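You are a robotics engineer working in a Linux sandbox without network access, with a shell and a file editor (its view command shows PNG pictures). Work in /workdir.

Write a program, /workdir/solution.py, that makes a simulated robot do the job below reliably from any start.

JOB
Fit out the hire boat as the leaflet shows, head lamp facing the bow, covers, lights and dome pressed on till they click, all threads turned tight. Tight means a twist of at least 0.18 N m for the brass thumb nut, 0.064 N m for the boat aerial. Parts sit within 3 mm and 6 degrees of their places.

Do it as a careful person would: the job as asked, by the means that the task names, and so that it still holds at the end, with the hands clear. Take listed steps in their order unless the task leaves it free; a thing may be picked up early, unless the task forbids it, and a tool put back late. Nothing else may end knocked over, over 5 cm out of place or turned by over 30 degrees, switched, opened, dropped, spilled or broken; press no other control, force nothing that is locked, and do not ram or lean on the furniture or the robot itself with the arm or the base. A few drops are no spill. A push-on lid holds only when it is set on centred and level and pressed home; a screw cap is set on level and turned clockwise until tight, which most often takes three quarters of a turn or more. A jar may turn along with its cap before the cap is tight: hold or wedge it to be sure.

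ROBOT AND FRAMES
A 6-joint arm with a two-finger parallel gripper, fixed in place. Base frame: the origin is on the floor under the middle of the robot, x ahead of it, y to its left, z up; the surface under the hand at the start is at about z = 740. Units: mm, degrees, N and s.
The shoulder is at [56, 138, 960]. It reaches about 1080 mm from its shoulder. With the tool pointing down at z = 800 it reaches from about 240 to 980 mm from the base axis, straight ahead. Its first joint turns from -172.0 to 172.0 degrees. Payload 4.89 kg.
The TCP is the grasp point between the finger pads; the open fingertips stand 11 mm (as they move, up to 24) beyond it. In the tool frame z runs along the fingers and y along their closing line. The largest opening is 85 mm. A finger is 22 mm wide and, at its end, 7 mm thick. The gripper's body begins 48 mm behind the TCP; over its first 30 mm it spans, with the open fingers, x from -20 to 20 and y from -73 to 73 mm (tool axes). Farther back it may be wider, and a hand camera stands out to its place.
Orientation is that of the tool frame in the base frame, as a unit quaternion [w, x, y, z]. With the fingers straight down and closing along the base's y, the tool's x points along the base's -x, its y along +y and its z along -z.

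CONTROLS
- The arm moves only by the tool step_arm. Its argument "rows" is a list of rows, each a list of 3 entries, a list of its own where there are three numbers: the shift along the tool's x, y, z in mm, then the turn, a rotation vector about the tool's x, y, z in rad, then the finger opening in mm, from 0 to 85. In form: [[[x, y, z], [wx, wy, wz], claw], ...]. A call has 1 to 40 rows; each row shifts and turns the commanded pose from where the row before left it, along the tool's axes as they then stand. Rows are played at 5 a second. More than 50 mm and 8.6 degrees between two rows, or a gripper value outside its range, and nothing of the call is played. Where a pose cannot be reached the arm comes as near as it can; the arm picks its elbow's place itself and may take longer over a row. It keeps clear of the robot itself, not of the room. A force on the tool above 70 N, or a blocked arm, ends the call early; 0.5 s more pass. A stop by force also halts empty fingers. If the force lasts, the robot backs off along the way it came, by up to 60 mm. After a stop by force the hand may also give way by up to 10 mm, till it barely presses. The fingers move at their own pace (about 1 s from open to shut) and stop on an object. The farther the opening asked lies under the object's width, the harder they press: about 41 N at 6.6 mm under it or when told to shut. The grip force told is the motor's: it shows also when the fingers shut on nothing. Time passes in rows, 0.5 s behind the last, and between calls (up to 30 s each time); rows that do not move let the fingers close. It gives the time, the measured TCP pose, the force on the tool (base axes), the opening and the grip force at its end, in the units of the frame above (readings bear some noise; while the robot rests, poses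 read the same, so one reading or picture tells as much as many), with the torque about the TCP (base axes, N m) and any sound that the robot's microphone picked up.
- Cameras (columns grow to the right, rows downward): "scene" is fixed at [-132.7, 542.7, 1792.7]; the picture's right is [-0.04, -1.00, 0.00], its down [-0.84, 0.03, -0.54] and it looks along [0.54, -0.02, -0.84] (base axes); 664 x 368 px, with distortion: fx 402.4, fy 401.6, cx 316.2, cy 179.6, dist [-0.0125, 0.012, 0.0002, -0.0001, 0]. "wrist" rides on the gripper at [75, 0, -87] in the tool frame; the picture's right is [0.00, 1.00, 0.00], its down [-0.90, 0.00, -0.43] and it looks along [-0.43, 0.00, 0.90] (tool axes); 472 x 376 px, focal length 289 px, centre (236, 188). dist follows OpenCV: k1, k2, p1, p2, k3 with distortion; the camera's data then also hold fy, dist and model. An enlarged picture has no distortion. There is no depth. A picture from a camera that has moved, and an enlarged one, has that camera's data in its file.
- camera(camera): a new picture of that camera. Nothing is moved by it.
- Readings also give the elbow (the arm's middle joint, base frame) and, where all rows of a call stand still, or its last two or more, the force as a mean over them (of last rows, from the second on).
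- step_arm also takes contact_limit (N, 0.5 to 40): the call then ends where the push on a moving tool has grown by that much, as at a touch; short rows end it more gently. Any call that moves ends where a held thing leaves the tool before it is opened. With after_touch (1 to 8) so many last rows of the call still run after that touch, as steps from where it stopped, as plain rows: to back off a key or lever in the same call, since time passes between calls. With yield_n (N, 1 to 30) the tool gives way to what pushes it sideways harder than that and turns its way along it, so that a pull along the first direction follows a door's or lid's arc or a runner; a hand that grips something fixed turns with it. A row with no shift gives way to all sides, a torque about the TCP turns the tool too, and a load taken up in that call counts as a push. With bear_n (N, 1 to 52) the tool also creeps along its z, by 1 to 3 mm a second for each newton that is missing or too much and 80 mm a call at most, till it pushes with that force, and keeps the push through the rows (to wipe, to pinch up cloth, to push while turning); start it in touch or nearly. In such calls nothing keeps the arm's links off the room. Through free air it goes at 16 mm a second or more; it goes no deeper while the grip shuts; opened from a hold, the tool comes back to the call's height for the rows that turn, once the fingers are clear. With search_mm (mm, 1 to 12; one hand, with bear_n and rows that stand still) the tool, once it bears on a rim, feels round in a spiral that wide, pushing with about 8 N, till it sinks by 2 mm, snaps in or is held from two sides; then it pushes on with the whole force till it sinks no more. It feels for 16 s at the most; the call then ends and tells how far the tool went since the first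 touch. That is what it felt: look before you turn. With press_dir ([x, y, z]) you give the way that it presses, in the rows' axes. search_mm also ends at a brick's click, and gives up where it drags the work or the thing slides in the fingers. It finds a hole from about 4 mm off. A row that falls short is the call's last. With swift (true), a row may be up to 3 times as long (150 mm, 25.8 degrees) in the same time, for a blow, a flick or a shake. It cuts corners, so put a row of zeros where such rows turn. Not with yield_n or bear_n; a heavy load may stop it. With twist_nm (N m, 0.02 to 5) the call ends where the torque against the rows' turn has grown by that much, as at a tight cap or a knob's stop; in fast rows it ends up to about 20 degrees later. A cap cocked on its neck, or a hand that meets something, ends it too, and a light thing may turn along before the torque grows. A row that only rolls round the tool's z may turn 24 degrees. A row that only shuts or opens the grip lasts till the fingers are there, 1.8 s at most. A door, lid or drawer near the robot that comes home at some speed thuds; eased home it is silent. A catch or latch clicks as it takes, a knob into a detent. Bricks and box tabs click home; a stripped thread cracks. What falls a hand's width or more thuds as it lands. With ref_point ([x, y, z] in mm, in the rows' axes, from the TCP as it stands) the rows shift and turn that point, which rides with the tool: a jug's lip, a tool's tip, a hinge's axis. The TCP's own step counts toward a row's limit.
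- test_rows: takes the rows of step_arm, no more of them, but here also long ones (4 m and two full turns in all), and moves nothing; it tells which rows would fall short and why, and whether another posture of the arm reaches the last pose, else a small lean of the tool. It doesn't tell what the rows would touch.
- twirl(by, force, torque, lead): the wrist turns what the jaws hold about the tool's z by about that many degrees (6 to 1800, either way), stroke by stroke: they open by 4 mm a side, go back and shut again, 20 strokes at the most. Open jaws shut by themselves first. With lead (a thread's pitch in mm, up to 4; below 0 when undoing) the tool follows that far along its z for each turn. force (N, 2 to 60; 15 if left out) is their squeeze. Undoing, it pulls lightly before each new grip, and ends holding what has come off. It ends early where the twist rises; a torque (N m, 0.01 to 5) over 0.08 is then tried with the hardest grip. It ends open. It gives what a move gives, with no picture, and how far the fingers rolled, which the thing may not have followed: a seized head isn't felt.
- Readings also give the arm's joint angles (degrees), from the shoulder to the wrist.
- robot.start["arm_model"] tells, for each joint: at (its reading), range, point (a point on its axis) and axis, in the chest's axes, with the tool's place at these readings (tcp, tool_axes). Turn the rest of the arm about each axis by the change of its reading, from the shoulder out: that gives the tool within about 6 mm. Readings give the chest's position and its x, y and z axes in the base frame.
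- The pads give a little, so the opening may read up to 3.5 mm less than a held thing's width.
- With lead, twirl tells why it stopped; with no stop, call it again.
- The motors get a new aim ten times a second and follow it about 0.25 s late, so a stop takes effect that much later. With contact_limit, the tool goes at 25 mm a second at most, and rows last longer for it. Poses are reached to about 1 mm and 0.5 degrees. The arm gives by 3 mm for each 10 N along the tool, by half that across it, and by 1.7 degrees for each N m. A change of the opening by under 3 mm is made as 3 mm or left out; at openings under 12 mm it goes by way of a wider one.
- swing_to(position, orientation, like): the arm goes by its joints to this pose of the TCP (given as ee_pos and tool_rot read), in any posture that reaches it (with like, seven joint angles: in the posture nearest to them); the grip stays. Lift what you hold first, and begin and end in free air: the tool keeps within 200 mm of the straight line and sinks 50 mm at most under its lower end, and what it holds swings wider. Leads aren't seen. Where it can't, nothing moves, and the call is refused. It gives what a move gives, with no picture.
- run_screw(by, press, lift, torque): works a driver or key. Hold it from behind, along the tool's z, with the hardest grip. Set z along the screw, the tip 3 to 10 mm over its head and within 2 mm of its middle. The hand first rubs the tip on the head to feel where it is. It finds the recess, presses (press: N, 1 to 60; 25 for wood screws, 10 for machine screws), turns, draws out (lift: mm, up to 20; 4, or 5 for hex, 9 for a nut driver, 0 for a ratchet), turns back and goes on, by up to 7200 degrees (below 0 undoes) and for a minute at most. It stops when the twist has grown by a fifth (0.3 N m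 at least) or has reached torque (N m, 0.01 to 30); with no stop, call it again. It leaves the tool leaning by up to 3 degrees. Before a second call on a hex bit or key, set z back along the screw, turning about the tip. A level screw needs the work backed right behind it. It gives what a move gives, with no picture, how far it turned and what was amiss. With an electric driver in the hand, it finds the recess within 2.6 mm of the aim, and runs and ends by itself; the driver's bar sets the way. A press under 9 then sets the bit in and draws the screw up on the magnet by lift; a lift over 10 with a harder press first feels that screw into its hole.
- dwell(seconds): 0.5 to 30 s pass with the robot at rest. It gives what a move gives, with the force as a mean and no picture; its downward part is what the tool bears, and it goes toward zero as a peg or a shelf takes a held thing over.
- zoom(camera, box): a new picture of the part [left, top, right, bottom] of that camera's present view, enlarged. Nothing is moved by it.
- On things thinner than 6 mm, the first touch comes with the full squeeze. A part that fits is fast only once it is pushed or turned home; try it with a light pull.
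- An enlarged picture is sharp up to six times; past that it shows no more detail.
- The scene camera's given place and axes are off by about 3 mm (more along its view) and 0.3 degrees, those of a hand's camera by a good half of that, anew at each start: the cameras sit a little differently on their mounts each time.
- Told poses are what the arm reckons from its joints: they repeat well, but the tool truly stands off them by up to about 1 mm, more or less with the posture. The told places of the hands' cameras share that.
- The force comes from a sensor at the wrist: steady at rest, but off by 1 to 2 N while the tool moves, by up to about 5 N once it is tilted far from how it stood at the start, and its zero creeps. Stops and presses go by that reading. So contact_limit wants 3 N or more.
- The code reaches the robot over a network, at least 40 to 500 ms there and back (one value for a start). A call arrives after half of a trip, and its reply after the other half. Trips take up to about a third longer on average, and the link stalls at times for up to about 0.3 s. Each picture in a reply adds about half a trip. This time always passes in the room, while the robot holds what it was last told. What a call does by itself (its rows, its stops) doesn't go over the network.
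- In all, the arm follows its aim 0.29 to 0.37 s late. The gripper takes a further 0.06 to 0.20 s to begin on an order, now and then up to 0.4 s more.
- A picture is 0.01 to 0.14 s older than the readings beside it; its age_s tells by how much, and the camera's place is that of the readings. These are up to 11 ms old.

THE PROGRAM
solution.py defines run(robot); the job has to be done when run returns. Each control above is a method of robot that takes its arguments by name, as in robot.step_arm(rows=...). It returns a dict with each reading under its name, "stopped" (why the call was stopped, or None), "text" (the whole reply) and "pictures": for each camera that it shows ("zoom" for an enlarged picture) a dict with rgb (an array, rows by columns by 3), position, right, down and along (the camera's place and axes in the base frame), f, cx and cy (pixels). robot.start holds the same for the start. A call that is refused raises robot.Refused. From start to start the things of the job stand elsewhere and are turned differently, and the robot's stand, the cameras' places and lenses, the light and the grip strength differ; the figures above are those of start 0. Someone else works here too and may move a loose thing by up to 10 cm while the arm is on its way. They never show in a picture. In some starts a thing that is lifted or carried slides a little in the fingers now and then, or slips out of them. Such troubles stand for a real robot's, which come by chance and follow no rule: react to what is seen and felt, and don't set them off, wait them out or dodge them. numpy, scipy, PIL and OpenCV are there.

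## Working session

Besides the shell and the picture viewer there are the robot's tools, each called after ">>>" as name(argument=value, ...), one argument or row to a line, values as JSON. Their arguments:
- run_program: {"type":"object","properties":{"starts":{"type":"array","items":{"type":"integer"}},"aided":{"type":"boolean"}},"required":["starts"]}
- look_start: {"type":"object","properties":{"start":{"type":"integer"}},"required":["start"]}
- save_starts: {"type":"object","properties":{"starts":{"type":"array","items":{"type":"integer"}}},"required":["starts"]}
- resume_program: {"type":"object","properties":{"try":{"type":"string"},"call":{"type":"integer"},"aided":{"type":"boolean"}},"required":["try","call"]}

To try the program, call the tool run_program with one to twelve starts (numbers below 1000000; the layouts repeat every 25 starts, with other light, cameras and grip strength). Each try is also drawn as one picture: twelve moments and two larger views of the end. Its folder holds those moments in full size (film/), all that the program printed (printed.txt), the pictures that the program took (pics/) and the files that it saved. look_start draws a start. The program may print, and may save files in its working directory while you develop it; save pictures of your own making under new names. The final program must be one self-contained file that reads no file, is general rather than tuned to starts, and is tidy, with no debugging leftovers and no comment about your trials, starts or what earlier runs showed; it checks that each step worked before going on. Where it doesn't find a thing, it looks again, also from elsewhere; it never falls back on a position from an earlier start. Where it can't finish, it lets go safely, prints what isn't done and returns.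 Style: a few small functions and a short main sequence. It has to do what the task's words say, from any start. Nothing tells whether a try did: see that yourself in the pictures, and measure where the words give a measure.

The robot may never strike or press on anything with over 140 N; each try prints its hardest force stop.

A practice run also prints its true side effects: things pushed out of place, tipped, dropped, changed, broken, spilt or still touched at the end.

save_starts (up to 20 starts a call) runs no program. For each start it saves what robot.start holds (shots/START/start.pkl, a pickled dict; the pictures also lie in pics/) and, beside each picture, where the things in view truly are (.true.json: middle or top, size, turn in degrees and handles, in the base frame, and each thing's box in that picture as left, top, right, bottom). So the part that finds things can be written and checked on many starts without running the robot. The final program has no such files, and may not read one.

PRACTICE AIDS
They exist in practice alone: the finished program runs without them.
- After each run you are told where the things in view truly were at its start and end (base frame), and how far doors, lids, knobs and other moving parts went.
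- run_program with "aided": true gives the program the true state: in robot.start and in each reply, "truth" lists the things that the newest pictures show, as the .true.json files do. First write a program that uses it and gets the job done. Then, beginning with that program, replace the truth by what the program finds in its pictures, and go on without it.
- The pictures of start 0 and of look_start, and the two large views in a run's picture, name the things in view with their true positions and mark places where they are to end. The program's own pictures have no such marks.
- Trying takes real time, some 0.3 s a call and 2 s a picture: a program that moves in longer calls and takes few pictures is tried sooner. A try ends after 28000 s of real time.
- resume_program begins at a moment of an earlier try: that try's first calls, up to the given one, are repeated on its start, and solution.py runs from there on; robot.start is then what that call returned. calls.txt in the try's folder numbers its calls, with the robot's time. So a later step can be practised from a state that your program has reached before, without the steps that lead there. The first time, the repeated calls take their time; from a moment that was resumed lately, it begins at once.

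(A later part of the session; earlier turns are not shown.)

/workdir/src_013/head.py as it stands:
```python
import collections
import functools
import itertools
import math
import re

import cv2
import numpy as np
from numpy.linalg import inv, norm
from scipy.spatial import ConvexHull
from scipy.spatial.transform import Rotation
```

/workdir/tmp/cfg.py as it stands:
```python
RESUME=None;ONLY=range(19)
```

View /workdir/tmp/m.png

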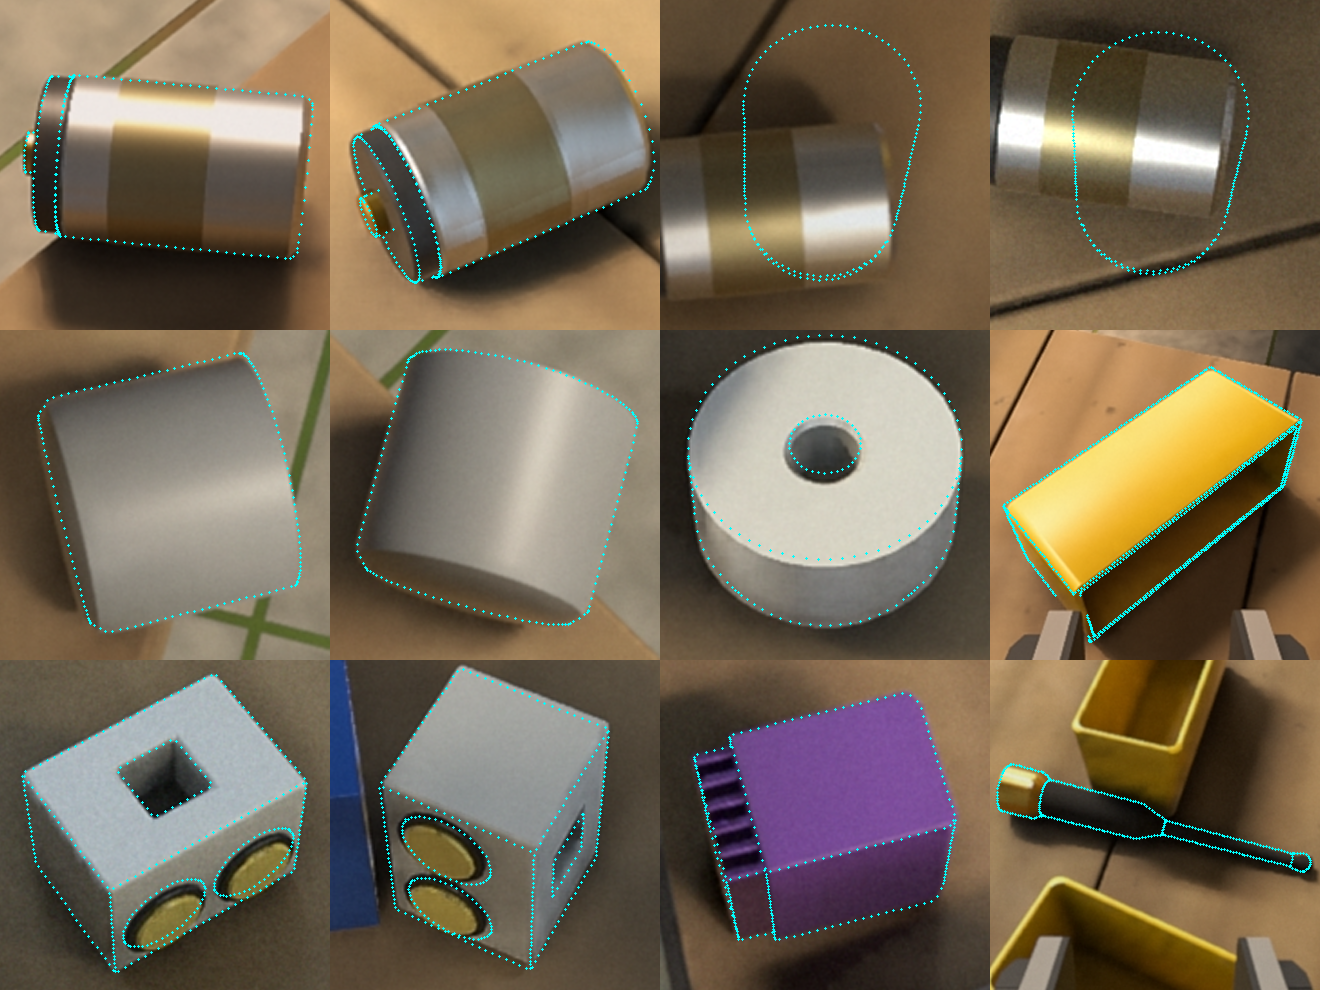

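```bash
cd /workdir && ls && wc -l src/*.py && cat build.sh mk.sh
```

```text
base0.py
build.sh
c1.py
c2.py
c3.py
c4.py
c5.py
c6.py
c7.py
dbg.py
dev.py
e1.py
e2.py
e3.py
e4.py
ed.py
lg.sh
lib.py
m1.py
m2.py
m3.py
m4.py
m5.py
m6.py
meas.py
mfit.py
mk.sh
mont.py
p1.py
pics
runs
shots
solution.py
src
src_013
st.py
start0
t1.py
t2.py
t3.py
t4.py
t5.py
t6.py
t7.py
tmp
x1.py
  169 src/a_geom.py
  142 src/b_models.py
   52 src/c_hand.py
  255 src/d_see.py
  139 src/e_arm.py
  151 src/f_world.py
  182 src/g_plan.py
  237 src/h_work.py
   13 src/head.py
 1340 total
#!/bin/bash
# build.sh extra...: solution.py from the sources plus extra files
cd /workdir; python3 - "$@" <<'P'
import sys,glob
fs=sorted(glob.glob('src/[a-z]_*.py'))+sys.argv[1:]
open('solution.py','w').write(open('src/head.py').read()+'\n\n'.join(open(f).read() for f in fs))
P
python3 -c "import ast;ast.parse(open('/workdir/solution.py').read())"
#!/bin/bash
# mk.sh [only] [try step]: development build
cd /workdir; L=${1:-range(19)}; R=None
if [ -n "$2" ]; then C=$(grep "== step $3 begins" runs/$2/log.txt | sed 's/.*call //'); R="('$2',$3,$C)"; echo "resume $2 call $C"; fi
echo "RESUME=$R;ONLY=$L" > tmp/cfg.py; ./build.sh dbg.py tmp/cfg.py
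```

```bash
cd /workdir && cat src/head.py src/a_geom.py src/b_models.py
```

```text
import collections
import functools
import itertools
import math
import re

import cv2
import numpy as np
from numpy.linalg import inv, norm
from scipy.spatial import ConvexHull
from scipy.spatial.transform import Rotation


# ---------------------------------------------------------------- geometry

FAR = 25.0


def pose(rotation=np.eye(3), position=(0, 0, 0)):
    T = np.eye(4)
    T[:3, :3], T[:3, 3] = rotation, position
    return T


def shift(x, y, z):
    return pose(position=(x, y, z))


def turn(axis, degrees):
    i, j = {"x": (1, 2), "y": (2, 0), "z": (0, 1)}[axis]
    c, s = math.cos(math.radians(degrees)), math.sin(math.radians(degrees))
    T = np.eye(4)
    T[i, i], T[i, j], T[j, i], T[j, j] = c, -s, s, c
    return T


def nudge(d):
    """Pose from a shift in mm and a rotation vector in degrees."""
    return pose(cv2.Rodrigues(np.radians(np.array(d[3:], float)))[0], d[:3])


def between(A, B):
    """The nudge that leads from pose A to pose B, in A's axes."""
    D = inv(A) @ B
    return np.r_[D[:3, 3], Rotation.from_matrix(D[:3, :3]).as_rotvec(degrees=True)]


def about(point, rotation):
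    return shift(*point) @ rotation @ shift(*-np.asarray(point))


def moved(T, points):
    return np.asarray(points, float) @ T[:3, :3].T + T[:3, 3]


def heading(vector):
    return math.degrees(math.atan2(vector[1], vector[0]))


def wrap(degrees):
    return (degrees + 180) % 360 - 180


def rect(x, y, length, width, z):
    return np.array([(x + i * length / 2, y + j * width / 2, z) for i, j in ((1, 1), (-1, 1), (-1, -1), (1, -1))])


def ring(x, y, radius, z, sides=36):
    a = (np.arange(sides) + 0.5) * 2 * np.pi / sides
    return np.c_[x + radius * np.cos(a), y + radius * np.sin(a), np.full(sides, z)]


def box(x, y, length, width, z0, z1):
    return np.r_[rect(x, y, length, width, z0), rect(x, y, length, width, z1)]


def lathe(x, y, *profile, sides=36):
    return np.vstack([ring(x, y, radius, z, sides) for radius, z in profile])


def within(points, low, high):
    return points[((points > low) & (points < high)).all(1)]


class Solid:
    """The convex hull of some points."""

    def __init__(self, points):
        self.corners = np.asarray(points, float)
        self.hull = ConvexHull(self.corners)
        self.planes = np.unique(self.hull.equations.round(5), axis=0)
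        self.low, self.high = self.corners.min(0), self.corners.max(0)
        self.middle = (self.low + self.high) / 2
        self.radius = norm(self.corners - self.middle, axis=1).max()

    def heights(self, points):
        return points @ self.planes[:, :3].T + self.planes[:, 3]

    def edges(self):
        """Rows of both ends and the normals of the two faces that meet there."""
        normals = self.hull.equations[:, :3]
        return [(*self.corners[np.delete(self.hull.simplices[i], k)], normals[i], normals[j])
                for i, neighbours in enumerate(self.hull.neighbors) for k, j in enumerate(neighbours)
                if j > i and normals[i] @ normals[j] < 0.9999]


class Shape:
    """A union of convex solids with flat marks on it, and points along all its edges."""

    def __init__(self, solids, marks=(), spacing=1.5):
        self.solids = [Solid(points) for points in solids]
        self.corners = np.vstack(solids)
        self.low, self.high = self.corners.min(0), self.corners.max(0)
        self.middle = (self.low + self.high) / 2
        self.radius = norm(self.corners - self.middle, axis=1).max()
        edges = [edge for solid in self.solids for edge in solid.edges()]
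        for loop in marks:
            normal = np.cross(loop[1] - loop[0], loop[2] - loop[1])
            edges += [(a, b, normal / norm(normal), normal / norm(normal)) for a, b in zip(loop, np.roll(loop, -1, 0))]
        a, b, left, right = np.array(edges).transpose(1, 0, 2)
        length = norm(b - a, axis=1)
        count = np.maximum(1, np.round(length / spacing)).astype(int)
        edge = np.repeat(np.arange(len(a)), count)
        along = np.concatenate([(np.arange(n) + 0.5) / n for n in count])
        self.points = a[edge] + (b - a)[edge] * along[:, None]
        self.tangents, self.left, self.right = ((b - a) / length[:, None])[edge], left[edge], right[edge]
        bend = (self.left * self.right).sum(1)
        self.sharp = (bend < 0.6) | (bend > 0.99999)
        self.sparse = self.points[np.unique(np.round(self.points / 3), axis=0, return_index=True)[1]]

    def skin(self, count):
        """Points spread evenly over the outer surface, their normals, and the area that each stands for."""
        faces = np.vstack([solid.corners[solid.hull.simplices] for solid in self.solids])
        normals = np.vstack([solid.hull.equations[:, :3] for solid in self.solids])
        area = norm(np.cross(faces[:, 1] - faces[:, 0], faces[:, 2] - faces[:, 0]), axis=1)
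        face = np.searchsorted(np.cumsum(area), (np.arange(count) + 0.5) / count * area.sum())
        a, b = (np.arange(1, count + 1) * ratio % 1 for ratio in (0.754878, 0.56984))
        a, b = np.where(a + b > 1, (1 - a, 1 - b), (a, b))
        points = np.einsum("kn,nkj->nj", [1 - a - b, a, b], faces[face])
        outer = np.all([solid.heights(points).max(1) > -0.1 for solid in self.solids], 0)
        return points[outer], normals[face][outer], area.sum() / 2 / count

    def blocks(self, points, eye, margin=0.0):
        """Which of the points are hidden from the eye by this shape, grown by the margin."""
        hidden = np.zeros(len(points), bool)
        rays = points - eye
        rays = rays / norm(rays, axis=1)[:, None]
        for solid in self.solids:
            sight = solid.middle - eye
            near = np.flatnonzero(~hidden & (sight @ sight - (rays @ sight) ** 2 < (solid.radius + abs(margin)) ** 2))
            if len(near):
                heights = solid.heights(points[near]) - margin
                rate = solid.heights(eye) - margin - heights + 1e-9
                cross = -heights / rate
                hidden[near] = np.where(rate < 0, cross, 0).max(1) < np.where(rate > 0, cross, 1).min(1)
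        return hidden

    def distance(self, points):
        """How near the nearest of the points comes (FAR at the most, below 0 inside)."""
        points, nearest = within(points, self.low - FAR, self.high + FAR), FAR
        for solid in self.solids if len(points) else ():
            near = within(points, solid.low - FAR, solid.high + FAR)
            if len(near):
                nearest = min(nearest, solid.heights(near).max(1).min())
        return nearest

    def edges_seen(self, eye):
        """Points and tangents of the outline, creases and marks as seen from the eye."""
        rays = eye - self.points
        left, right = (rays * self.left).sum(1) > 0, (rays * self.right).sum(1) > 0
        chosen = np.flatnonzero((left != right) | (left & self.sharp))
        if len(self.solids) > 1:
            chosen = chosen[~self.blocks(self.points[chosen], eye, -0.2)]
        return self.points[chosen], self.tangents[chosen]


def gap(a, A, b, B):
    """The clearance between shape a at pose A and shape b at pose B."""
    if norm(moved(A, a.middle) - moved(B, b.middle)) > a.radius + b.radius + FAR:
        return FAR
    D = inv(B) @ A
    return min(b.distance(moved(D, a.sparse)), a.distance(moved(inv(D), b.sparse)))
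# ---------------------------------------------------------------- the kit

BENCH, DECK = 740.0, 85.0
PORT = [(-225, 105), (125, 105), (159.5, 96.1), (190.2, 75.8), (212.3, 47.2), (225, 15.8)]
OUTLINE = np.array([(x, side * y, 0) for x, y in PORT for side in (1, -1)])


def peg(x, y, radius, z0, z1, chamfer):
    return lathe(x, y, (radius, z0), (radius, z1 - chamfer), (radius - chamfer, z1), sides=24)


def prism(outline, z0, z1):
    return np.r_[outline + (0, 0, z0), outline + (0, 0, z1)]


FITTINGS = [*(peg(x, 0, 3, -1, 90, 1.2) for x in (55, -115)),
            *(peg(-178, y, 19.1, -1, 8, 1.5) for y in (-68, 68)),
            *(peg(90, y, 4.6, -1, 11, 1.3) for y in (-72, 72)),
            np.r_[box(178, 0, 11.8, 11.8, -1, 10.2), rect(178, 0, 8.8, 8.8, 11.7)],
            peg(-207, 0, 3, -1, 14, 1.2)]
HULL_TOP = Shape([prism(OUTLINE, -0.3, 0), *FITTINGS],
                 [*(rect(-30, y, 128.4, 48.4, 0) for y in (-69, 69)),
                  *(rect(x, 0, 71.2, 37.2, 0) for x in (8, -68)),
                  rect(-147, 0, 37.2, 27.2, 0), rect(83, 0, 27.2, 37.2, 0),
                  *(ring(90, y, 16, 0) for y in (-72, 72))], spacing=2.5)
HULL = Shape([prism(OUTLINE, -20, 0), prism(OUTLINE * 1.03, -40, -12), prism(OUTLINE * (1, 0.95, 1), -DECK, -30),
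              box(-230, 0, 30, 180, -DECK, -35), *FITTINGS], spacing=4)
LEAN = shift(0, 0, 5) @ turn("x", 60)
LEAFLET = Shape([np.r_[moved(LEAN, rect(0, 153, 426, 306, 0)), rect(0, 100, 426, 204, 0)]], spacing=4)


# Bounds of log(red / green), log(blue / green) and log(brightness).
COLOURS = {"wood": ((0.12, -0.44, 0), (0.3, -0.18, 9)), "olive": ((-0.2, -0.48, 0), (0.05, -0.17, 9)),
           "light": ((-0.09, -0.19, 4.55), (0.15, 0.14, 9)), "dark": ((-0.09, -0.18, 0), (0.16, 0.12, 5.1)),
           "metal": ((-0.09, -0.19, 0), (0.16, 0.14, 9)), "brass": ((0.06, -3, 0), (0.46, -0.47, 9)),
           "yellow": ((0.06, -4, 0), (0.48, -0.7, 9)), "orange": ((0.42, -3, 0), (1, -0.38, 9)),
           "red": ((0.5, -0.38, 0), (3, 0.2, 9)), "purple": ((0.14, 0.08, 0), (0.9, 2, 9)),
           "blue": ((-2, 0.14, 0), (0.04, 2, 9)), "green": ((-3, -2, 0), (-0.22, 0, 9)), "any": ((-9, -9, 0), (9, 9, 9))}


TOPPLED = [turn("y", 90), turn("x", 90), turn("x", 180), turn("y", -90), turn("x", -90)]


class Kind:
    """A sort of thing: its shape (z up and x forward when mounted), colours, symmetry and grips.

    inlays are further colours, each with the region that has it. period is the turn about z after
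    which the thing looks the same, 0 for a round one. A hold is the bearing of the fingers' closing
    line from y, a point in axes turned by that, and the width there. bulk is the room that the
    thing takes, where that isn't its shape.
    """

    def __init__(self, name, shape, colour, inlays=(), period=180, holds=(), rest=np.eye(4), bulk=None):
        self.name, self.shape, self.colour, self.period, self.holds, self.rest = name, shape, colour, period, holds, rest
        self.bulk = bulk or shape
        self.skin, self.normals, self.patch = shape.skin(500)
        self.paint = np.full(len(self.skin), colour, object)
        for inlay, region in inlays:
            self.paint[Solid(region).heights(self.skin).max(1) < 0] = inlay

    def resting(self, rotation):
        """The pose in which it lies flat on z = 0, turned about so, with its middle over the origin."""
        planes = Solid(moved(rotation, self.shape.corners - self.shape.middle)).planes
        *normal, depth = min(planes[planes[:, 2] < -0.5], key=lambda plane: plane[3] / plane[2])
        flat = pose(Rotation.align_vectors([(0, 0, -1)], [normal])[0].as_matrix()) @ rotation
        return shift(0, 0, -depth) @ flat @ shift(*-self.shape.middle)

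    def landings(self):
        """The poses in which it may come to rest after a fall."""
        rotations = TOPPLED[:3:2] if self.period == 0 else TOPPLED[:3] if self.period == 180 else TOPPLED
        sizes = [np.ptp(moved(rotation, self.shape.corners), axis=0) for rotation in rotations]
        return [self.resting(rotation) for rotation, size in [(np.eye(4), np.ones(3)), *zip(rotations, sizes)]
                if size[2] < 2.7 * min(size[:2])]


def block(length, width, height, chamfer):
    return np.r_[rect(0, 0, length - 2 * chamfer, width - 2 * chamfer, 0), box(0, 0, length, width, chamfer, height)]


def side_light(colour):
    body = lathe(0, 0, (11.65, 0), (11.45, 19.4), (10.4, 24.5), (7.35, 28), (4, 29), sides=24)
    return Kind(colour + " light", Shape([body], [ring(0, 0, 4.65, 0)[::-1]]), colour,
                [("dark", box(0, 0, 30, 30, -1, 5.5))], 0, [(0, (0, 0, 16), 23)], turn("y", 90))


BOAT = Kind("hull", HULL_TOP, "olive", period=360, bulk=HULL)
CARD = Kind("leaflet", Shape([moved(LEAN, box(0, 153, 426, 306, -1, 0)), box(0, 105, 426, 198, 0, 1)],
                             [moved(LEAN, rect(0, 153, 412, 294, 0))], 4), "light", period=360)
PACK = Kind("power pack", Shape([block(69.7, 35.8, 46, 2)], [rect(0, 0, 50.4, 26.4, 46)]),
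            "blue", [("light", box(0, 0, 50.4, 26.4, 45, 47))], 180,
            [*((0, (x, 0, 37), 36) for x in (0, -18, 18)), (90, (0, 0, 37), 70), (90, (0, 0, 23), 70), (0, (0, 0, 23), 36)])
CONTROLLER = Kind("speed controller", Shape([block(26, 36, 33.6, 2), box(0, 0, 23.7, 32, 33, 40.3)]), "purple", (), 180,
                  [(0, (0, 0, 32), 36), (90, (0, 0, 32), 26), (0, (0, 0, 20), 36), (90, (0, 0, 20), 26)])
RECEIVER = Kind("radio receiver", Shape([block(35.7, 25.8, 40, 2)], [rect(0, 0, 26, 18.7, 40)]),
                "orange", [("dark", box(0, 0, 26, 18.7, 39, 41))], 180,
                [(0, (0, 0, 33), 26), (90, (0, 0, 33), 36), (0, (0, 0, 20), 26), (90, (0, 0, 20), 36)])
MOTOR = Kind("drive motor", Shape([lathe(0, 0, (12.9, 0), (13.9, 1), (13.9, 41)), lathe(0, 0, (13.6, 41), (13.3, 44.7)),
                                   lathe(0, 0, (3.5, 44), (3.5, 48), sides=24)]),
             "dark", [("any", box(0, 0, 30, 30, -1, 41))], 0, [(0, (0, 0, 42), 28), (0, (0, 0, 26), 28)])
COVER = Kind("motor cover", Shape([lathe(0, 0, (23, 0), (23, 37.1), (20.5, 40))], [ring(0, 0, 19.3, 0)[::-1]]),
             "light", [("metal", lathe(0, 0, (19.3, -1), (19.3, 1)))], 0, [(0, (0, 0, 26), 46), (0, (0, 0, 16), 46)])
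COWL = Kind("cowl", Shape([np.r_[box(5, 0, 300, 54, 0, 9), rect(-5.5, 0, 279, 54, 32)], peg(-126, 0, 4.6, 31, 42, 1.3)],
                          [ring(x, 0, 4.1, 32) for x in (85, -85)], 2), "dark", (), 360, [(0, (x, 0, 19), 54) for x in (-10, -25, 10)])
HANDLE = Kind("handle", Shape([box(0, 0, 196, 23.8, 32, 42), *(lathe(x, 0, (10.7, 0), (10.7, 33), sides=24) for x in (-85, 85))],
                              [rect(0, 0, 100, 23.8, 42), *(ring(x, 0, 4.4, 42) for x in (-85, 85))]),
              "dark", [("metal", box(x, 0, 50, 30, -1, 43)) for x in (-75, 75)], 180,
              [*((0, (x, 0, 37), 24) for x in (-10, -25, 15)), *((90, (0, y, 12), 21.4) for y in (-85, 85))])
NUT = Kind("thumb nut", Shape([lathe(0, 0, (14.4, 4.6), (14.4, 17)), lathe(0, 0, (8, 0), (8, 5))],
                              [ring(0, 0, 3.25, 17), ring(0, 0, 3.6, 0)[::-1]]),
           "brass", (), 0, [(0, (0, 0, 16), 29.3), (0, (0, 0, 9), 29.3)])
AERIAL = Kind("aerial", Shape([lathe(0, 0, (12.1, 0), (11.9, 16), (9.2, 20.7), sides=24),
                               lathe(0, 0, (9.2, 20), (8.9, 69), (3.6, 82), sides=24),
                               lathe(0, 0, (3.6, 80), (3.2, 147), sides=12),
                               lathe(0, 0, (3.2, 146), (4.4, 150), (4.4, 153), (2.4, 155), sides=12)]),
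              "dark", [("any", box(0, 0, 30, 30, -1, 20.5))], 0, [(0, (0, 0, 112), 8), (0, (0, 0, 45), 18)])
HOPPER = Kind("hopper", Shape([np.r_[rect(0, 0, 122, 44, 0), rect(0, 0, 129.4, 49.4, 55)]], [rect(0, 0, 124.4, 44.4, 55)]),
              "yellow", (), 180, [*((0, (0, y, 47), 2.9) for y in (-23, 23)), (0, (0, 0, 47), 49.4),
                                  *((90, (0, y, 47), 2.9) for y in (-63, 63))],
              bulk=Shape([*(np.r_[rect(0, 20.8 * n, 122, 2.5, 0), rect(0, 23.5 * n, 129.4, 2.5, 55)] for n in (-1, 1)),
                          *(np.r_[rect(59.8 * n, 0, 2.5, 44, 0), rect(63.5 * n, 0, 2.5, 49.4, 55)] for n in (-1, 1)),
                          box(0, 0, 122, 44, 0, 2.5)]))
LENSES = [moved(shift(0, y, 17) @ turn("y", 90), lathe(0, 0, (9, 14), (9, 15.2), sides=24)) for y in (-10, 10)]
LAMP = Kind("head lamp", Shape([box(0, 0, 29.3, 41.6, 0, 30), *LENSES], [rect(0, 0, 12.4, 12.4, 0)[::-1]]), "light",
            [("any", box(15, 0, 3, 38, 8, 26)), ("metal", box(0, 0, 13, 13, -1, 1))], 360,
            [(0, (0, 0, 21), 42), (0, (0, 0, 13), 42), (90, (0, 0, 17), 31)])
GREEN, RED = side_light("green"), side_light("red")
DOME = Kind("dome", Shape([lathe(0, 0, (18, 0), (18, 15), (16, 20), (11, 23), (4, 24))], [ring(0, 0, 4.7, 0)[::-1]]),
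            "light", (), 0, [(0, (0, 0, 15), 36), (0, (0, 0, 8), 36)])

# The leaflet's steps: the part, its seat on the hull, how far above the seat it first engages, and how it is fixed.
Step = collections.namedtuple("Step", "kind seat entry click twist", defaults=(False, 0))
STEPS = [Step(PACK, (8, 0, -22), 22), Step(PACK, (-68, 0, -22), 22),
         Step(CONTROLLER, (83, 0, -16), 16), Step(RECEIVER, (-147, 0, -16), 16),
         Step(MOTOR, (-178, 68, -16), 24), Step(MOTOR, (-178, -68, -16), 24),
         Step(COVER, (-178, 68, 0), 32, click=True), Step(COVER, (-178, -68, 0), 32, click=True),
         Step(COWL, (-30, 0, 0), 90), Step(HANDLE, (-30, 0, 32.5), 58),
         Step(NUT, (55, 0, 74.5), 16, twist=0.18), Step(NUT, (-115, 0, 74.5), 16, twist=0.18),
         Step(AERIAL, (-207, 0, 0), 14, twist=0.064),
         Step(HOPPER, (-30, 69, -25), 25), Step(HOPPER, (-30, -69, -25), 25),
         Step(LAMP, (178, 0, 0), 12, click=True),
         Step(GREEN, (90, -72, 0), 11, click=True), Step(RED, (90, 72, 0), 11, click=True),
         Step(DOME, (-156, 0, 32.5), 10, click=True)]
```

```bash
cd /workdir && cat src/c_hand.py src/d_see.py
```

```text
# ---------------------------------------------------------------- the robot's body

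DOWN = turn("y", 180)
CAMERA = shift(75.1, 0, -87.9) @ turn("y", -25.47) @ turn("z", 90)
JOINT_RANGE = np.array([(-107, 150), (-90, 108), (10, 145), (-62, 268), (-165, 165), (-173, 173)])
FOREARM = Shape([lathe(0, 7, (76, -76), (76, 76), (60, 392), sides=10),
                 moved(shift(0, 0, 392) @ turn("x", -90), lathe(0, 0, (58, -75), (58, 190), sides=10))], spacing=10)
WRIST = Shape([moved(turn("y", 90), lathe(0, 0, (54, -68), (54, 150), sides=10))], spacing=10)


def fingertip(opening):
    """How far the fingertips stand beyond the TCP."""
    return math.sqrt(57.5 ** 2 - (opening / 2 - 5.5) ** 2) - 33


@functools.lru_cache(None)
def hand(opening):
    """The gripper and its camera in the tool frame, at an opening in whole mm."""
    tip, gap = fingertip(opening), opening / 2
    elbow = 64 + 0.13 * opening
    finger = np.r_[rect(0, gap + 3.7, 22, 7.4, tip), box(0, gap + 7.5, 22, 15, tip - 38, tip - 11)]
    links = np.r_[rect(0, gap + 9, 24, 18, tip - 38), box(0, gap + 16, 40, 32, tip - 60, tip - 47),
                  box(0, elbow / 2 + 5, 40, elbow - 10, -100, -70)]
    return Shape([finger, finger * (1, -1, 1), links, links * (1, -1, 1), box(0, 0, 40, 84, -105, -48),
                  lathe(0, 0, (40, -300), (40, -100), (28, -75), sides=10), box(-42, 0, 26, 32, -125, -78),
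                  np.r_[moved(CAMERA, box(0, 0, 30, 28, -28, -6)), box(38, 0, 2, 20, -122, -108)]], spacing=5)


def arm_frames(q):
    """Poses of forearm, wrist and tool at the joint angles."""
    forearm = shift(60, 0, 960) @ turn("z", q[0]) @ turn("y", q[1]) @ shift(0, 0, 425) @ turn("y", q[2])
    wrist = forearm @ shift(0, 134, 392) @ turn("y", -q[3])
    return forearm, wrist, wrist @ shift(100, 0, 0) @ turn("x", 90 - q[4]) @ DOWN @ shift(0, 0, 242) @ turn("z", q[5])


def joints_for(tool, slack=0):
    """Elbow-up joint angles for a tool pose, or None where it is out of reach."""
    centre = tool[:3, 3] - 242 * tool[:3, 2] - (60, 0, 960)
    if norm(centre[:2]) < 200:
        return None
    base = heading(centre) - math.degrees(math.asin(134 / norm(centre[:2])))
    (x, _, z), axis = moved(turn("z", -base), [centre, tool[:3, 2]])
    pitch = math.atan2(-axis[0], -axis[2])
    x, z = x - 100 * math.cos(pitch), z + 100 * math.sin(pitch)
    cosine = (x * x + z * z - 425 ** 2 - 392 ** 2) / (2 * 425 * 392)
    if abs(cosine) > 1:
        return None
    elbow = math.acos(cosine)
    shoulder = math.atan2(x, z) - math.atan2(392 * math.sin(elbow), 425 + 392 * cosine)
    q = np.r_[base, np.degrees([shoulder, elbow, shoulder + elbow - pitch, math.acos(np.clip(axis[1], -1, 1))]), 0]
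    q[5] = heading(arm_frames(q)[2][:3, :3].T @ tool[:3, 0])
    return q if np.all((q > JOINT_RANGE[:, 0] - slack) & (q < JOINT_RANGE[:, 1] + slack)) else None
# ---------------------------------------------------------------- pictures

HALO = np.array([step for step in itertools.product((-0.5, 0, 0.5), repeat=3) if any(step)])


class View:
    """One picture, the camera's pose, and the bodies on the robot that may hide things in it."""

    def __init__(self, picture, correction=np.eye(4), screens=()):
        axes = np.array([picture[k] for k in ("right", "down", "along")]).T
        self.told = pose(Rotation.from_matrix(axes).as_matrix(), picture["position"])
        self.tool, self.camera = self.told @ inv(CAMERA), self.told @ correction
        self.eye = self.camera[:3, 3]
        self.focal, self.centre = picture["f"], np.array([picture["cx"], picture["cy"]]) - 0.5
        self.rgb = np.asarray(picture["rgb"], np.float32)
        self.size = np.array(self.rgb.shape[1::-1])
        self.smooth = cv2.GaussianBlur(np.sqrt(self.rgb + 10) * 20, (0, 0), 0.9)
        self.screens, self.margin, self.colours = [(shape, self.tool @ T) for shape, T in screens], 0.7, {}

    def tints(self):
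        """Each pixel's values as COLOURS bounds them, with the cast taken out by the bench's wood."""
        red, green, blue = np.log(cv2.GaussianBlur(self.rgb, (0, 0), 0.6) + 8).transpose(2, 0, 1)
        tints = np.dstack([red - green, blue - green, np.maximum(np.maximum(red, green), blue)])
        wood = within(tints[::4, ::4].reshape(-1, 3), (0.09, -0.48, 4.3), (0.35, -0.16, 9))
        if len(wood) > 500:
            tints[..., :2] -= np.median(wood[:, :2], 0) - np.float32((0.2, -0.3))
        return tints

    def colour(self, name):
        """For each pixel, how well it has that colour (0 to 1)."""
        if name not in self.colours:
            low, high = np.float32(COLOURS[name])
            margin = np.minimum(self.tints - low, high - self.tints) / np.float32((0.06, 0.08, 0.4))
            self.colours[name] = np.clip(margin.min(2) + 0.5, 0, 1)
        return self.colours[name]

    def lines(self):
        """For eight directions, how clear an edge runs that way at each pixel (0 to 1)."""
        dx, dy = (cv2.Sobel(self.smooth, cv2.CV_32F, *order, scale=0.25) for order in ((1, 0), (0, 1)))
        xx, yy, xy = (dx * dx).sum(2), (dy * dy).sum(2), (dx * dy).sum(2)
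        return [np.clip(((yy - xx) * math.cos(a) - 2 * xy * math.sin(a)) / (xx + yy + 200), 0, 1) ** 2
                for a in np.arange(8) * math.pi / 4]

    def index(self, pixels):
        """Row and column of the picture's nearest pixel, for each of them."""
        return tuple(np.clip(pixels[..., k] + 0.5, 0, self.size[k] - 1).astype(int) for k in (1, 0))

    def project(self, points):
        local = (np.asarray(points, float) - self.eye) @ self.camera[:3, :3]
        return local[..., :2] / np.maximum(local[..., 2:], 1) * self.focal + self.centre

    def on_plane(self, pixels, z):
        pixels = np.asarray(pixels, float)
        rays = np.concatenate([(pixels - self.centre) / self.focal, np.ones_like(pixels[..., :1])], -1) @ self.camera[:3, :3].T
        return self.eye + rays * (z - self.eye[2]) / np.minimum(rays[..., 2:], -1e-3)

    def shows(self, points, others):
        """Which of the points lie in the picture with nothing known in front of them."""
        pixels = self.project(points)
        seen = ((pixels > 3) & (pixels < self.size - 4)).all(1)
        for shape, T in [*self.screens, *others]:
            if seen.any():
                back = inv(T)
                seen[seen] = ~shape.blocks(moved(back, points[seen]), moved(back, self.eye), self.margin)
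        return seen

    def edges(self, shape, T, others, most=500):
        """The shape's visible edge points, their pixels, the normals there and the mm per pixel."""
        points, tangents = shape.edges_seen(moved(inv(T), self.eye))
        seen = np.flatnonzero(self.shows(moved(T, points), others))
        seen = seen[::len(seen) // most + 1]
        points, tangents = points[seen], tangents[seen]
        pixels = self.project(moved(T, points))
        along = self.project(moved(T, points + 0.1 * tangents)) - pixels
        normals = along[:, ::-1] * (-1, 1) / (norm(along, axis=1)[:, None] + 1e-9)
        return points, pixels, normals, (moved(T, points) - self.eye) @ self.camera[:3, 2] / self.focal

    def steps(self, pixels, normals, reach):
        """Offsets along the normals, and how clear a step in colour lies at each (0 to 1)."""
        offsets = np.arange(-math.ceil(reach) - 1.5, math.ceil(reach) + 1.6, 0.5)
        grid = (pixels[:, None] + normals[:, None] * offsets[:, None]).astype(np.float32)
        profile = cv2.remap(self.smooth, grid[..., 0], grid[..., 1], cv2.INTER_CUBIC, borderMode=cv2.BORDER_REPLICATE)
        slope = ((profile[:, 4:] - profile[:, :-4]) ** 2).sum(2)
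        peaks = slope[:, 1:-1] * ((slope[:, 1:-1] >= slope[:, 2:]) & (slope[:, 1:-1] > slope[:, :-2]))
        return offsets[3:-3], peaks / (peaks + 120)


def fit(shape, views, place, spread, reaches, others=()):
    """The parameters x with which place(x, view) lays the shape's edges on the pictures' edges.

    spread gives each parameter's uncertainty beforehand, reaches the search widths in mm.
    """
    x, prior = np.zeros(len(spread)), np.diag(1 / np.square(spread))
    for reach in reaches:
        found = []
        for view in views:
            points, pixels, normals, scale = view.edges(shape, place(x, view), others)
            if len(points) >= 8:
                slopes = [((view.project(moved(place(x + d, view), points)) - pixels) * normals).sum(1) / 0.01
                          for d in np.eye(len(x)) * 0.01]
                span = np.clip(reach / np.median(scale), 2.5, 45)
                found.append((np.array(slopes).T, span, *view.steps(pixels, normals, span)))
        step = np.zeros(len(x))
        for share in (0.55, 0.4, 0.3, 0.22) if found else ():
            stiffness, pull = prior.copy(), -prior @ x
            for slopes, span, offsets, strength in found:
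                width = max(span * share, 0.7)
                votes = strength * np.exp(-0.5 * ((offsets - (slopes @ step)[:, None]) / width) ** 2)
                weight = min(1, 80 / len(votes)) / width ** 2 / (votes.sum(1) + 0.3)
                stiffness += slopes.T @ (slopes * (weight * votes.sum(1))[:, None])
                pull += slopes.T @ (weight * (votes @ offsets))
            step = np.linalg.solve(stiffness, pull)
        x += step
    return x


def borne(shape, T, view, others=(), most=500):
    """For each of the shape's visible edge points, how well the picture bears it out (0 to 1)."""
    _, pixels, normals, scale = view.edges(shape, T, others, most)
    if len(pixels) < 8:
        return np.zeros(1)
    offsets, strength = view.steps(pixels, normals, max(1.2, 0.6 / np.median(scale)) + 0.5)
    return (strength * (abs(offsets) <= np.maximum(1.2, 0.6 / scale)[:, None])).max(1)


def support(shape, T, view, others=()):
    return borne(shape, T, view, others).mean()


def spill(kind, T, view):
    """How much of the thing's main colour lies in a band just outside its outline (0 to 1)."""
    covered = np.zeros(view.size[::-1], np.uint8)
    for solid in kind.bulk.solids:
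        cv2.fillConvexPoly(covered, cv2.convexHull(view.project(moved(T, solid.corners)).round().astype(np.int32)), 1)
    width = max(2, round(max(1.5, kind.shape.radius / 40) * view.focal / norm(moved(T, kind.shape.middle) - view.eye)))
    near, far = (cv2.dilate(covered, np.ones((2 * n + 1,) * 2)) for n in (width // 2, 2 * width))
    return cv2.mean(view.colour(kind.colour), far - near)[0]


def tinted(kind, T, view, others):
    """For each skin point, how squarely it faces the camera, whether it shows, and how well its colour agrees."""
    points = moved(T, kind.skin)
    rays, pixels = view.eye - points, view.index(view.project(points))
    facing = np.maximum((rays * (kind.normals @ T[:3, :3].T)).sum(1) / norm(rays, axis=1), 0)
    return facing, view.shows(points, others), sum(view.colour(name)[pixels] * (kind.paint == name) for name in set(kind.paint))


def likeness(kind, T, views, others=()):
    """How well the pictures show such a thing at that pose (0 to 1), and the best share of it in view."""
    total = weights = best = 0
    for view in views:
        facing, shown, agreement = tinted(kind, T, view, others)
        share = facing ** 2 @ shown / (facing @ facing)
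        if share > 0.15:
            colours = np.average(agreement, weights=facing ** 2 * shown)
            total += share ** 2 * support(kind.shape, T, view, others) * colours * (1 - spill(kind, T, view))
            weights, best = weights + share ** 2, max(best, share)
    return total / max(weights, 0.3), best


def evidence(kind, T, views, others):
    """How much more of the edges and colours speaks for that pose than against it."""
    total = 0
    for view in views:
        facing, shown, agreement = tinted(kind, T, view, others)
        total += (borne(kind.shape, T, view, others, 5000) - 0.4).sum()
        total += (facing * shown * (kind.paint != "any")) @ (agreement - 0.5) * kind.patch / 20
    return total


def uncovered(view, z, others):
    """The pixels in which nothing known hides the plane at height z."""
    pixels = np.stack(np.meshgrid(*(np.arange(1.5, n, 4) for n in view.size)), -1)
    seen = view.shows(view.on_plane(pixels.reshape(-1, 2), z), others).reshape(pixels.shape[:2])
    return cv2.resize(seen.astype(np.float32), view.size, interpolation=cv2.INTER_NEAREST)


def hint(kind, T, spots, view, free, lines):
    """For the thing at pose T moved to each of the spots, how well edges, colours and surround agree."""
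    def sample(points):
        pixels = view.project(spots[:, None] + points)
        return pixels, view.index(pixels), free[view.index(pixels)] * ((pixels > 0) & (pixels < view.size)).all(2)

    def mean(values, seen):
        return (values * seen).mean(1) / (0.7 * seen.mean(1) + 0.3)
    rim, tangents = kind.shape.edges_seen(moved(inv(T), (0, 0, 5000)))
    pixels, index, seen = sample(moved(T, rim[::len(rim) // 40 + 1]))
    way = tangents[::len(rim) // 40 + 1] @ T[:3, :3].T @ view.camera[:3, :3]
    way = way[:, :2] - (pixels - view.centre) / view.focal * way[:, 2:]
    edges = mean(lines[(np.round(np.arctan2(way[..., 1], way[..., 0]) * 8 / np.pi).astype(int) % 8, *index)], seen)
    upper = np.flatnonzero((kind.paint != "any") & ((kind.normals @ T[2, :3] > 0.3) | (kind.paint == kind.colour)))
    upper = upper[::len(upper) // 30 + 1]
    _, index, seen = sample(moved(T, kind.skin[upper]))
    colours = mean(sum(view.colour(name)[index] * (kind.paint[upper] == name) for name in set(kind.paint)), seen)
    halo = moved(T, kind.shape.middle + (kind.shape.high - kind.shape.low + 20) * HALO)
    _, index, seen = sample(halo[abs(halo[:, 2] - moved(T, kind.shape.middle)[2]) < 1])
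    return edges * colours * np.minimum(3 - 3 * mean(view.colour(kind.colour)[index], seen), 1)


def guesses(kind, rest, view, area, size, free, count):
    """Poses in the area (a frame on the plane it rests on) that colours and edges hint at, best first."""
    width, length = sorted(np.ptp(moved(rest, kind.shape.corners)[:, :2], axis=0))
    step = max(2.5, length / 40)
    spots = moved(area, np.stack(np.meshgrid(*(np.arange(-n / 2, n / 2, step) for n in size), [0]), -1).reshape(-1, 3))
    pixel = (view.on_plane(view.centre, area[2, 3]) - view.eye) @ view.camera[:3, 2] / view.focal
    nearby = cv2.blur(view.colour(kind.colour) * free, (max(3, round(width / pixel)),) * 2)
    pixels = view.project(spots + moved(rest, kind.skin[kind.paint == kind.colour].mean(0)))
    spots = spots[((pixels > 0) & (pixels < view.size)).all(1) & (nearby[view.index(pixels)] > 0.14)]
    if not len(spots):
        return []
    lines = np.array([cv2.dilate(line, np.ones((max(2, round(step / pixel)),) * 2)) for line in view.lines])
    yaws = np.arange(0, max(kind.period if rest[2, 2] > 0.9 else 360, 1), math.degrees(2.4 * step / length))
    scores = np.array([hint(kind, turn("z", yaw) @ rest, spots, view, free, lines) for yaw in yaws])
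    best, found = scores.max(0), []
    while len(found) < count and best.max() > 0.06:
        k = best.argmax()
        found.append(shift(*spots[k]) @ turn("z", yaws[scores[:, k].argmax()]) @ rest)
        best[norm(spots - spots[k], axis=1) < max(15, 0.5 * width)] = 0
    return found


def settle(kind, T, views, others=(), reaches=(8, 5, 3)):
    """The pose, slid and turned on the plane that the thing rests on, that fits the pictures best."""
    centre = moved(T, kind.shape.middle)
    round_ = kind.period == 0 and abs(T[2, 2]) > 0.9

    def place(x, _=None):
        return shift(x[0], x[1], 0) @ about(centre, turn("z", 0 if round_ else x[2])) @ T
    return place(fit(kind.shape, views, place, (20, 20, 30), reaches, others))


def match(kind, T, views, others):
    """The likeness and pose of the thing settled near T, or turned end for end where that differs."""
    centre, reach = moved(T, kind.shape.middle), max(5, kind.shape.radius / 10)
    ways = (0, 180) if kind.period == 360 or abs(T[2, 2]) < 0.9 else (0,)
    poses = [settle(kind, about(centre, turn("z", way)) @ T, views, others, reach * np.array((1.3, 1, 0.7, 0.4)))
             for way in ways]
    return max(((likeness(kind, T, views, others)[0], T) for T in poses), key=lambda match: match[0])


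def lie_of(kind, views, areas, others):
    """The pose in which a fallen thing lies on one of the areas, told from close pictures of it."""
    size, found = (kind.shape.radius + 60,) * 2, []
    for view, area in itertools.product(views, areas):
        free = uncovered(view, area[2, 3] + 2, others)
        for rest in kind.landings():
            for T in guesses(kind, rest, view, area, size, free, 1):
                if not any(abs(between(T, other)).max() < 6 for other in found):
                    found.append(T)
    ways = [about(moved(T, kind.shape.middle), turn("z", way)) @ T for T in found for way in (0, 180)
            if not way or kind.period == 360 or abs(T[2, 2]) < 0.9]
    poses = [settle(kind, T, views, others, max(5, kind.shape.radius / 10) * np.array((1.2, 0.7, 0.4))) for T in ways]
    return sorted(poses, key=lambda T: -evidence(kind, T, views, others))
```

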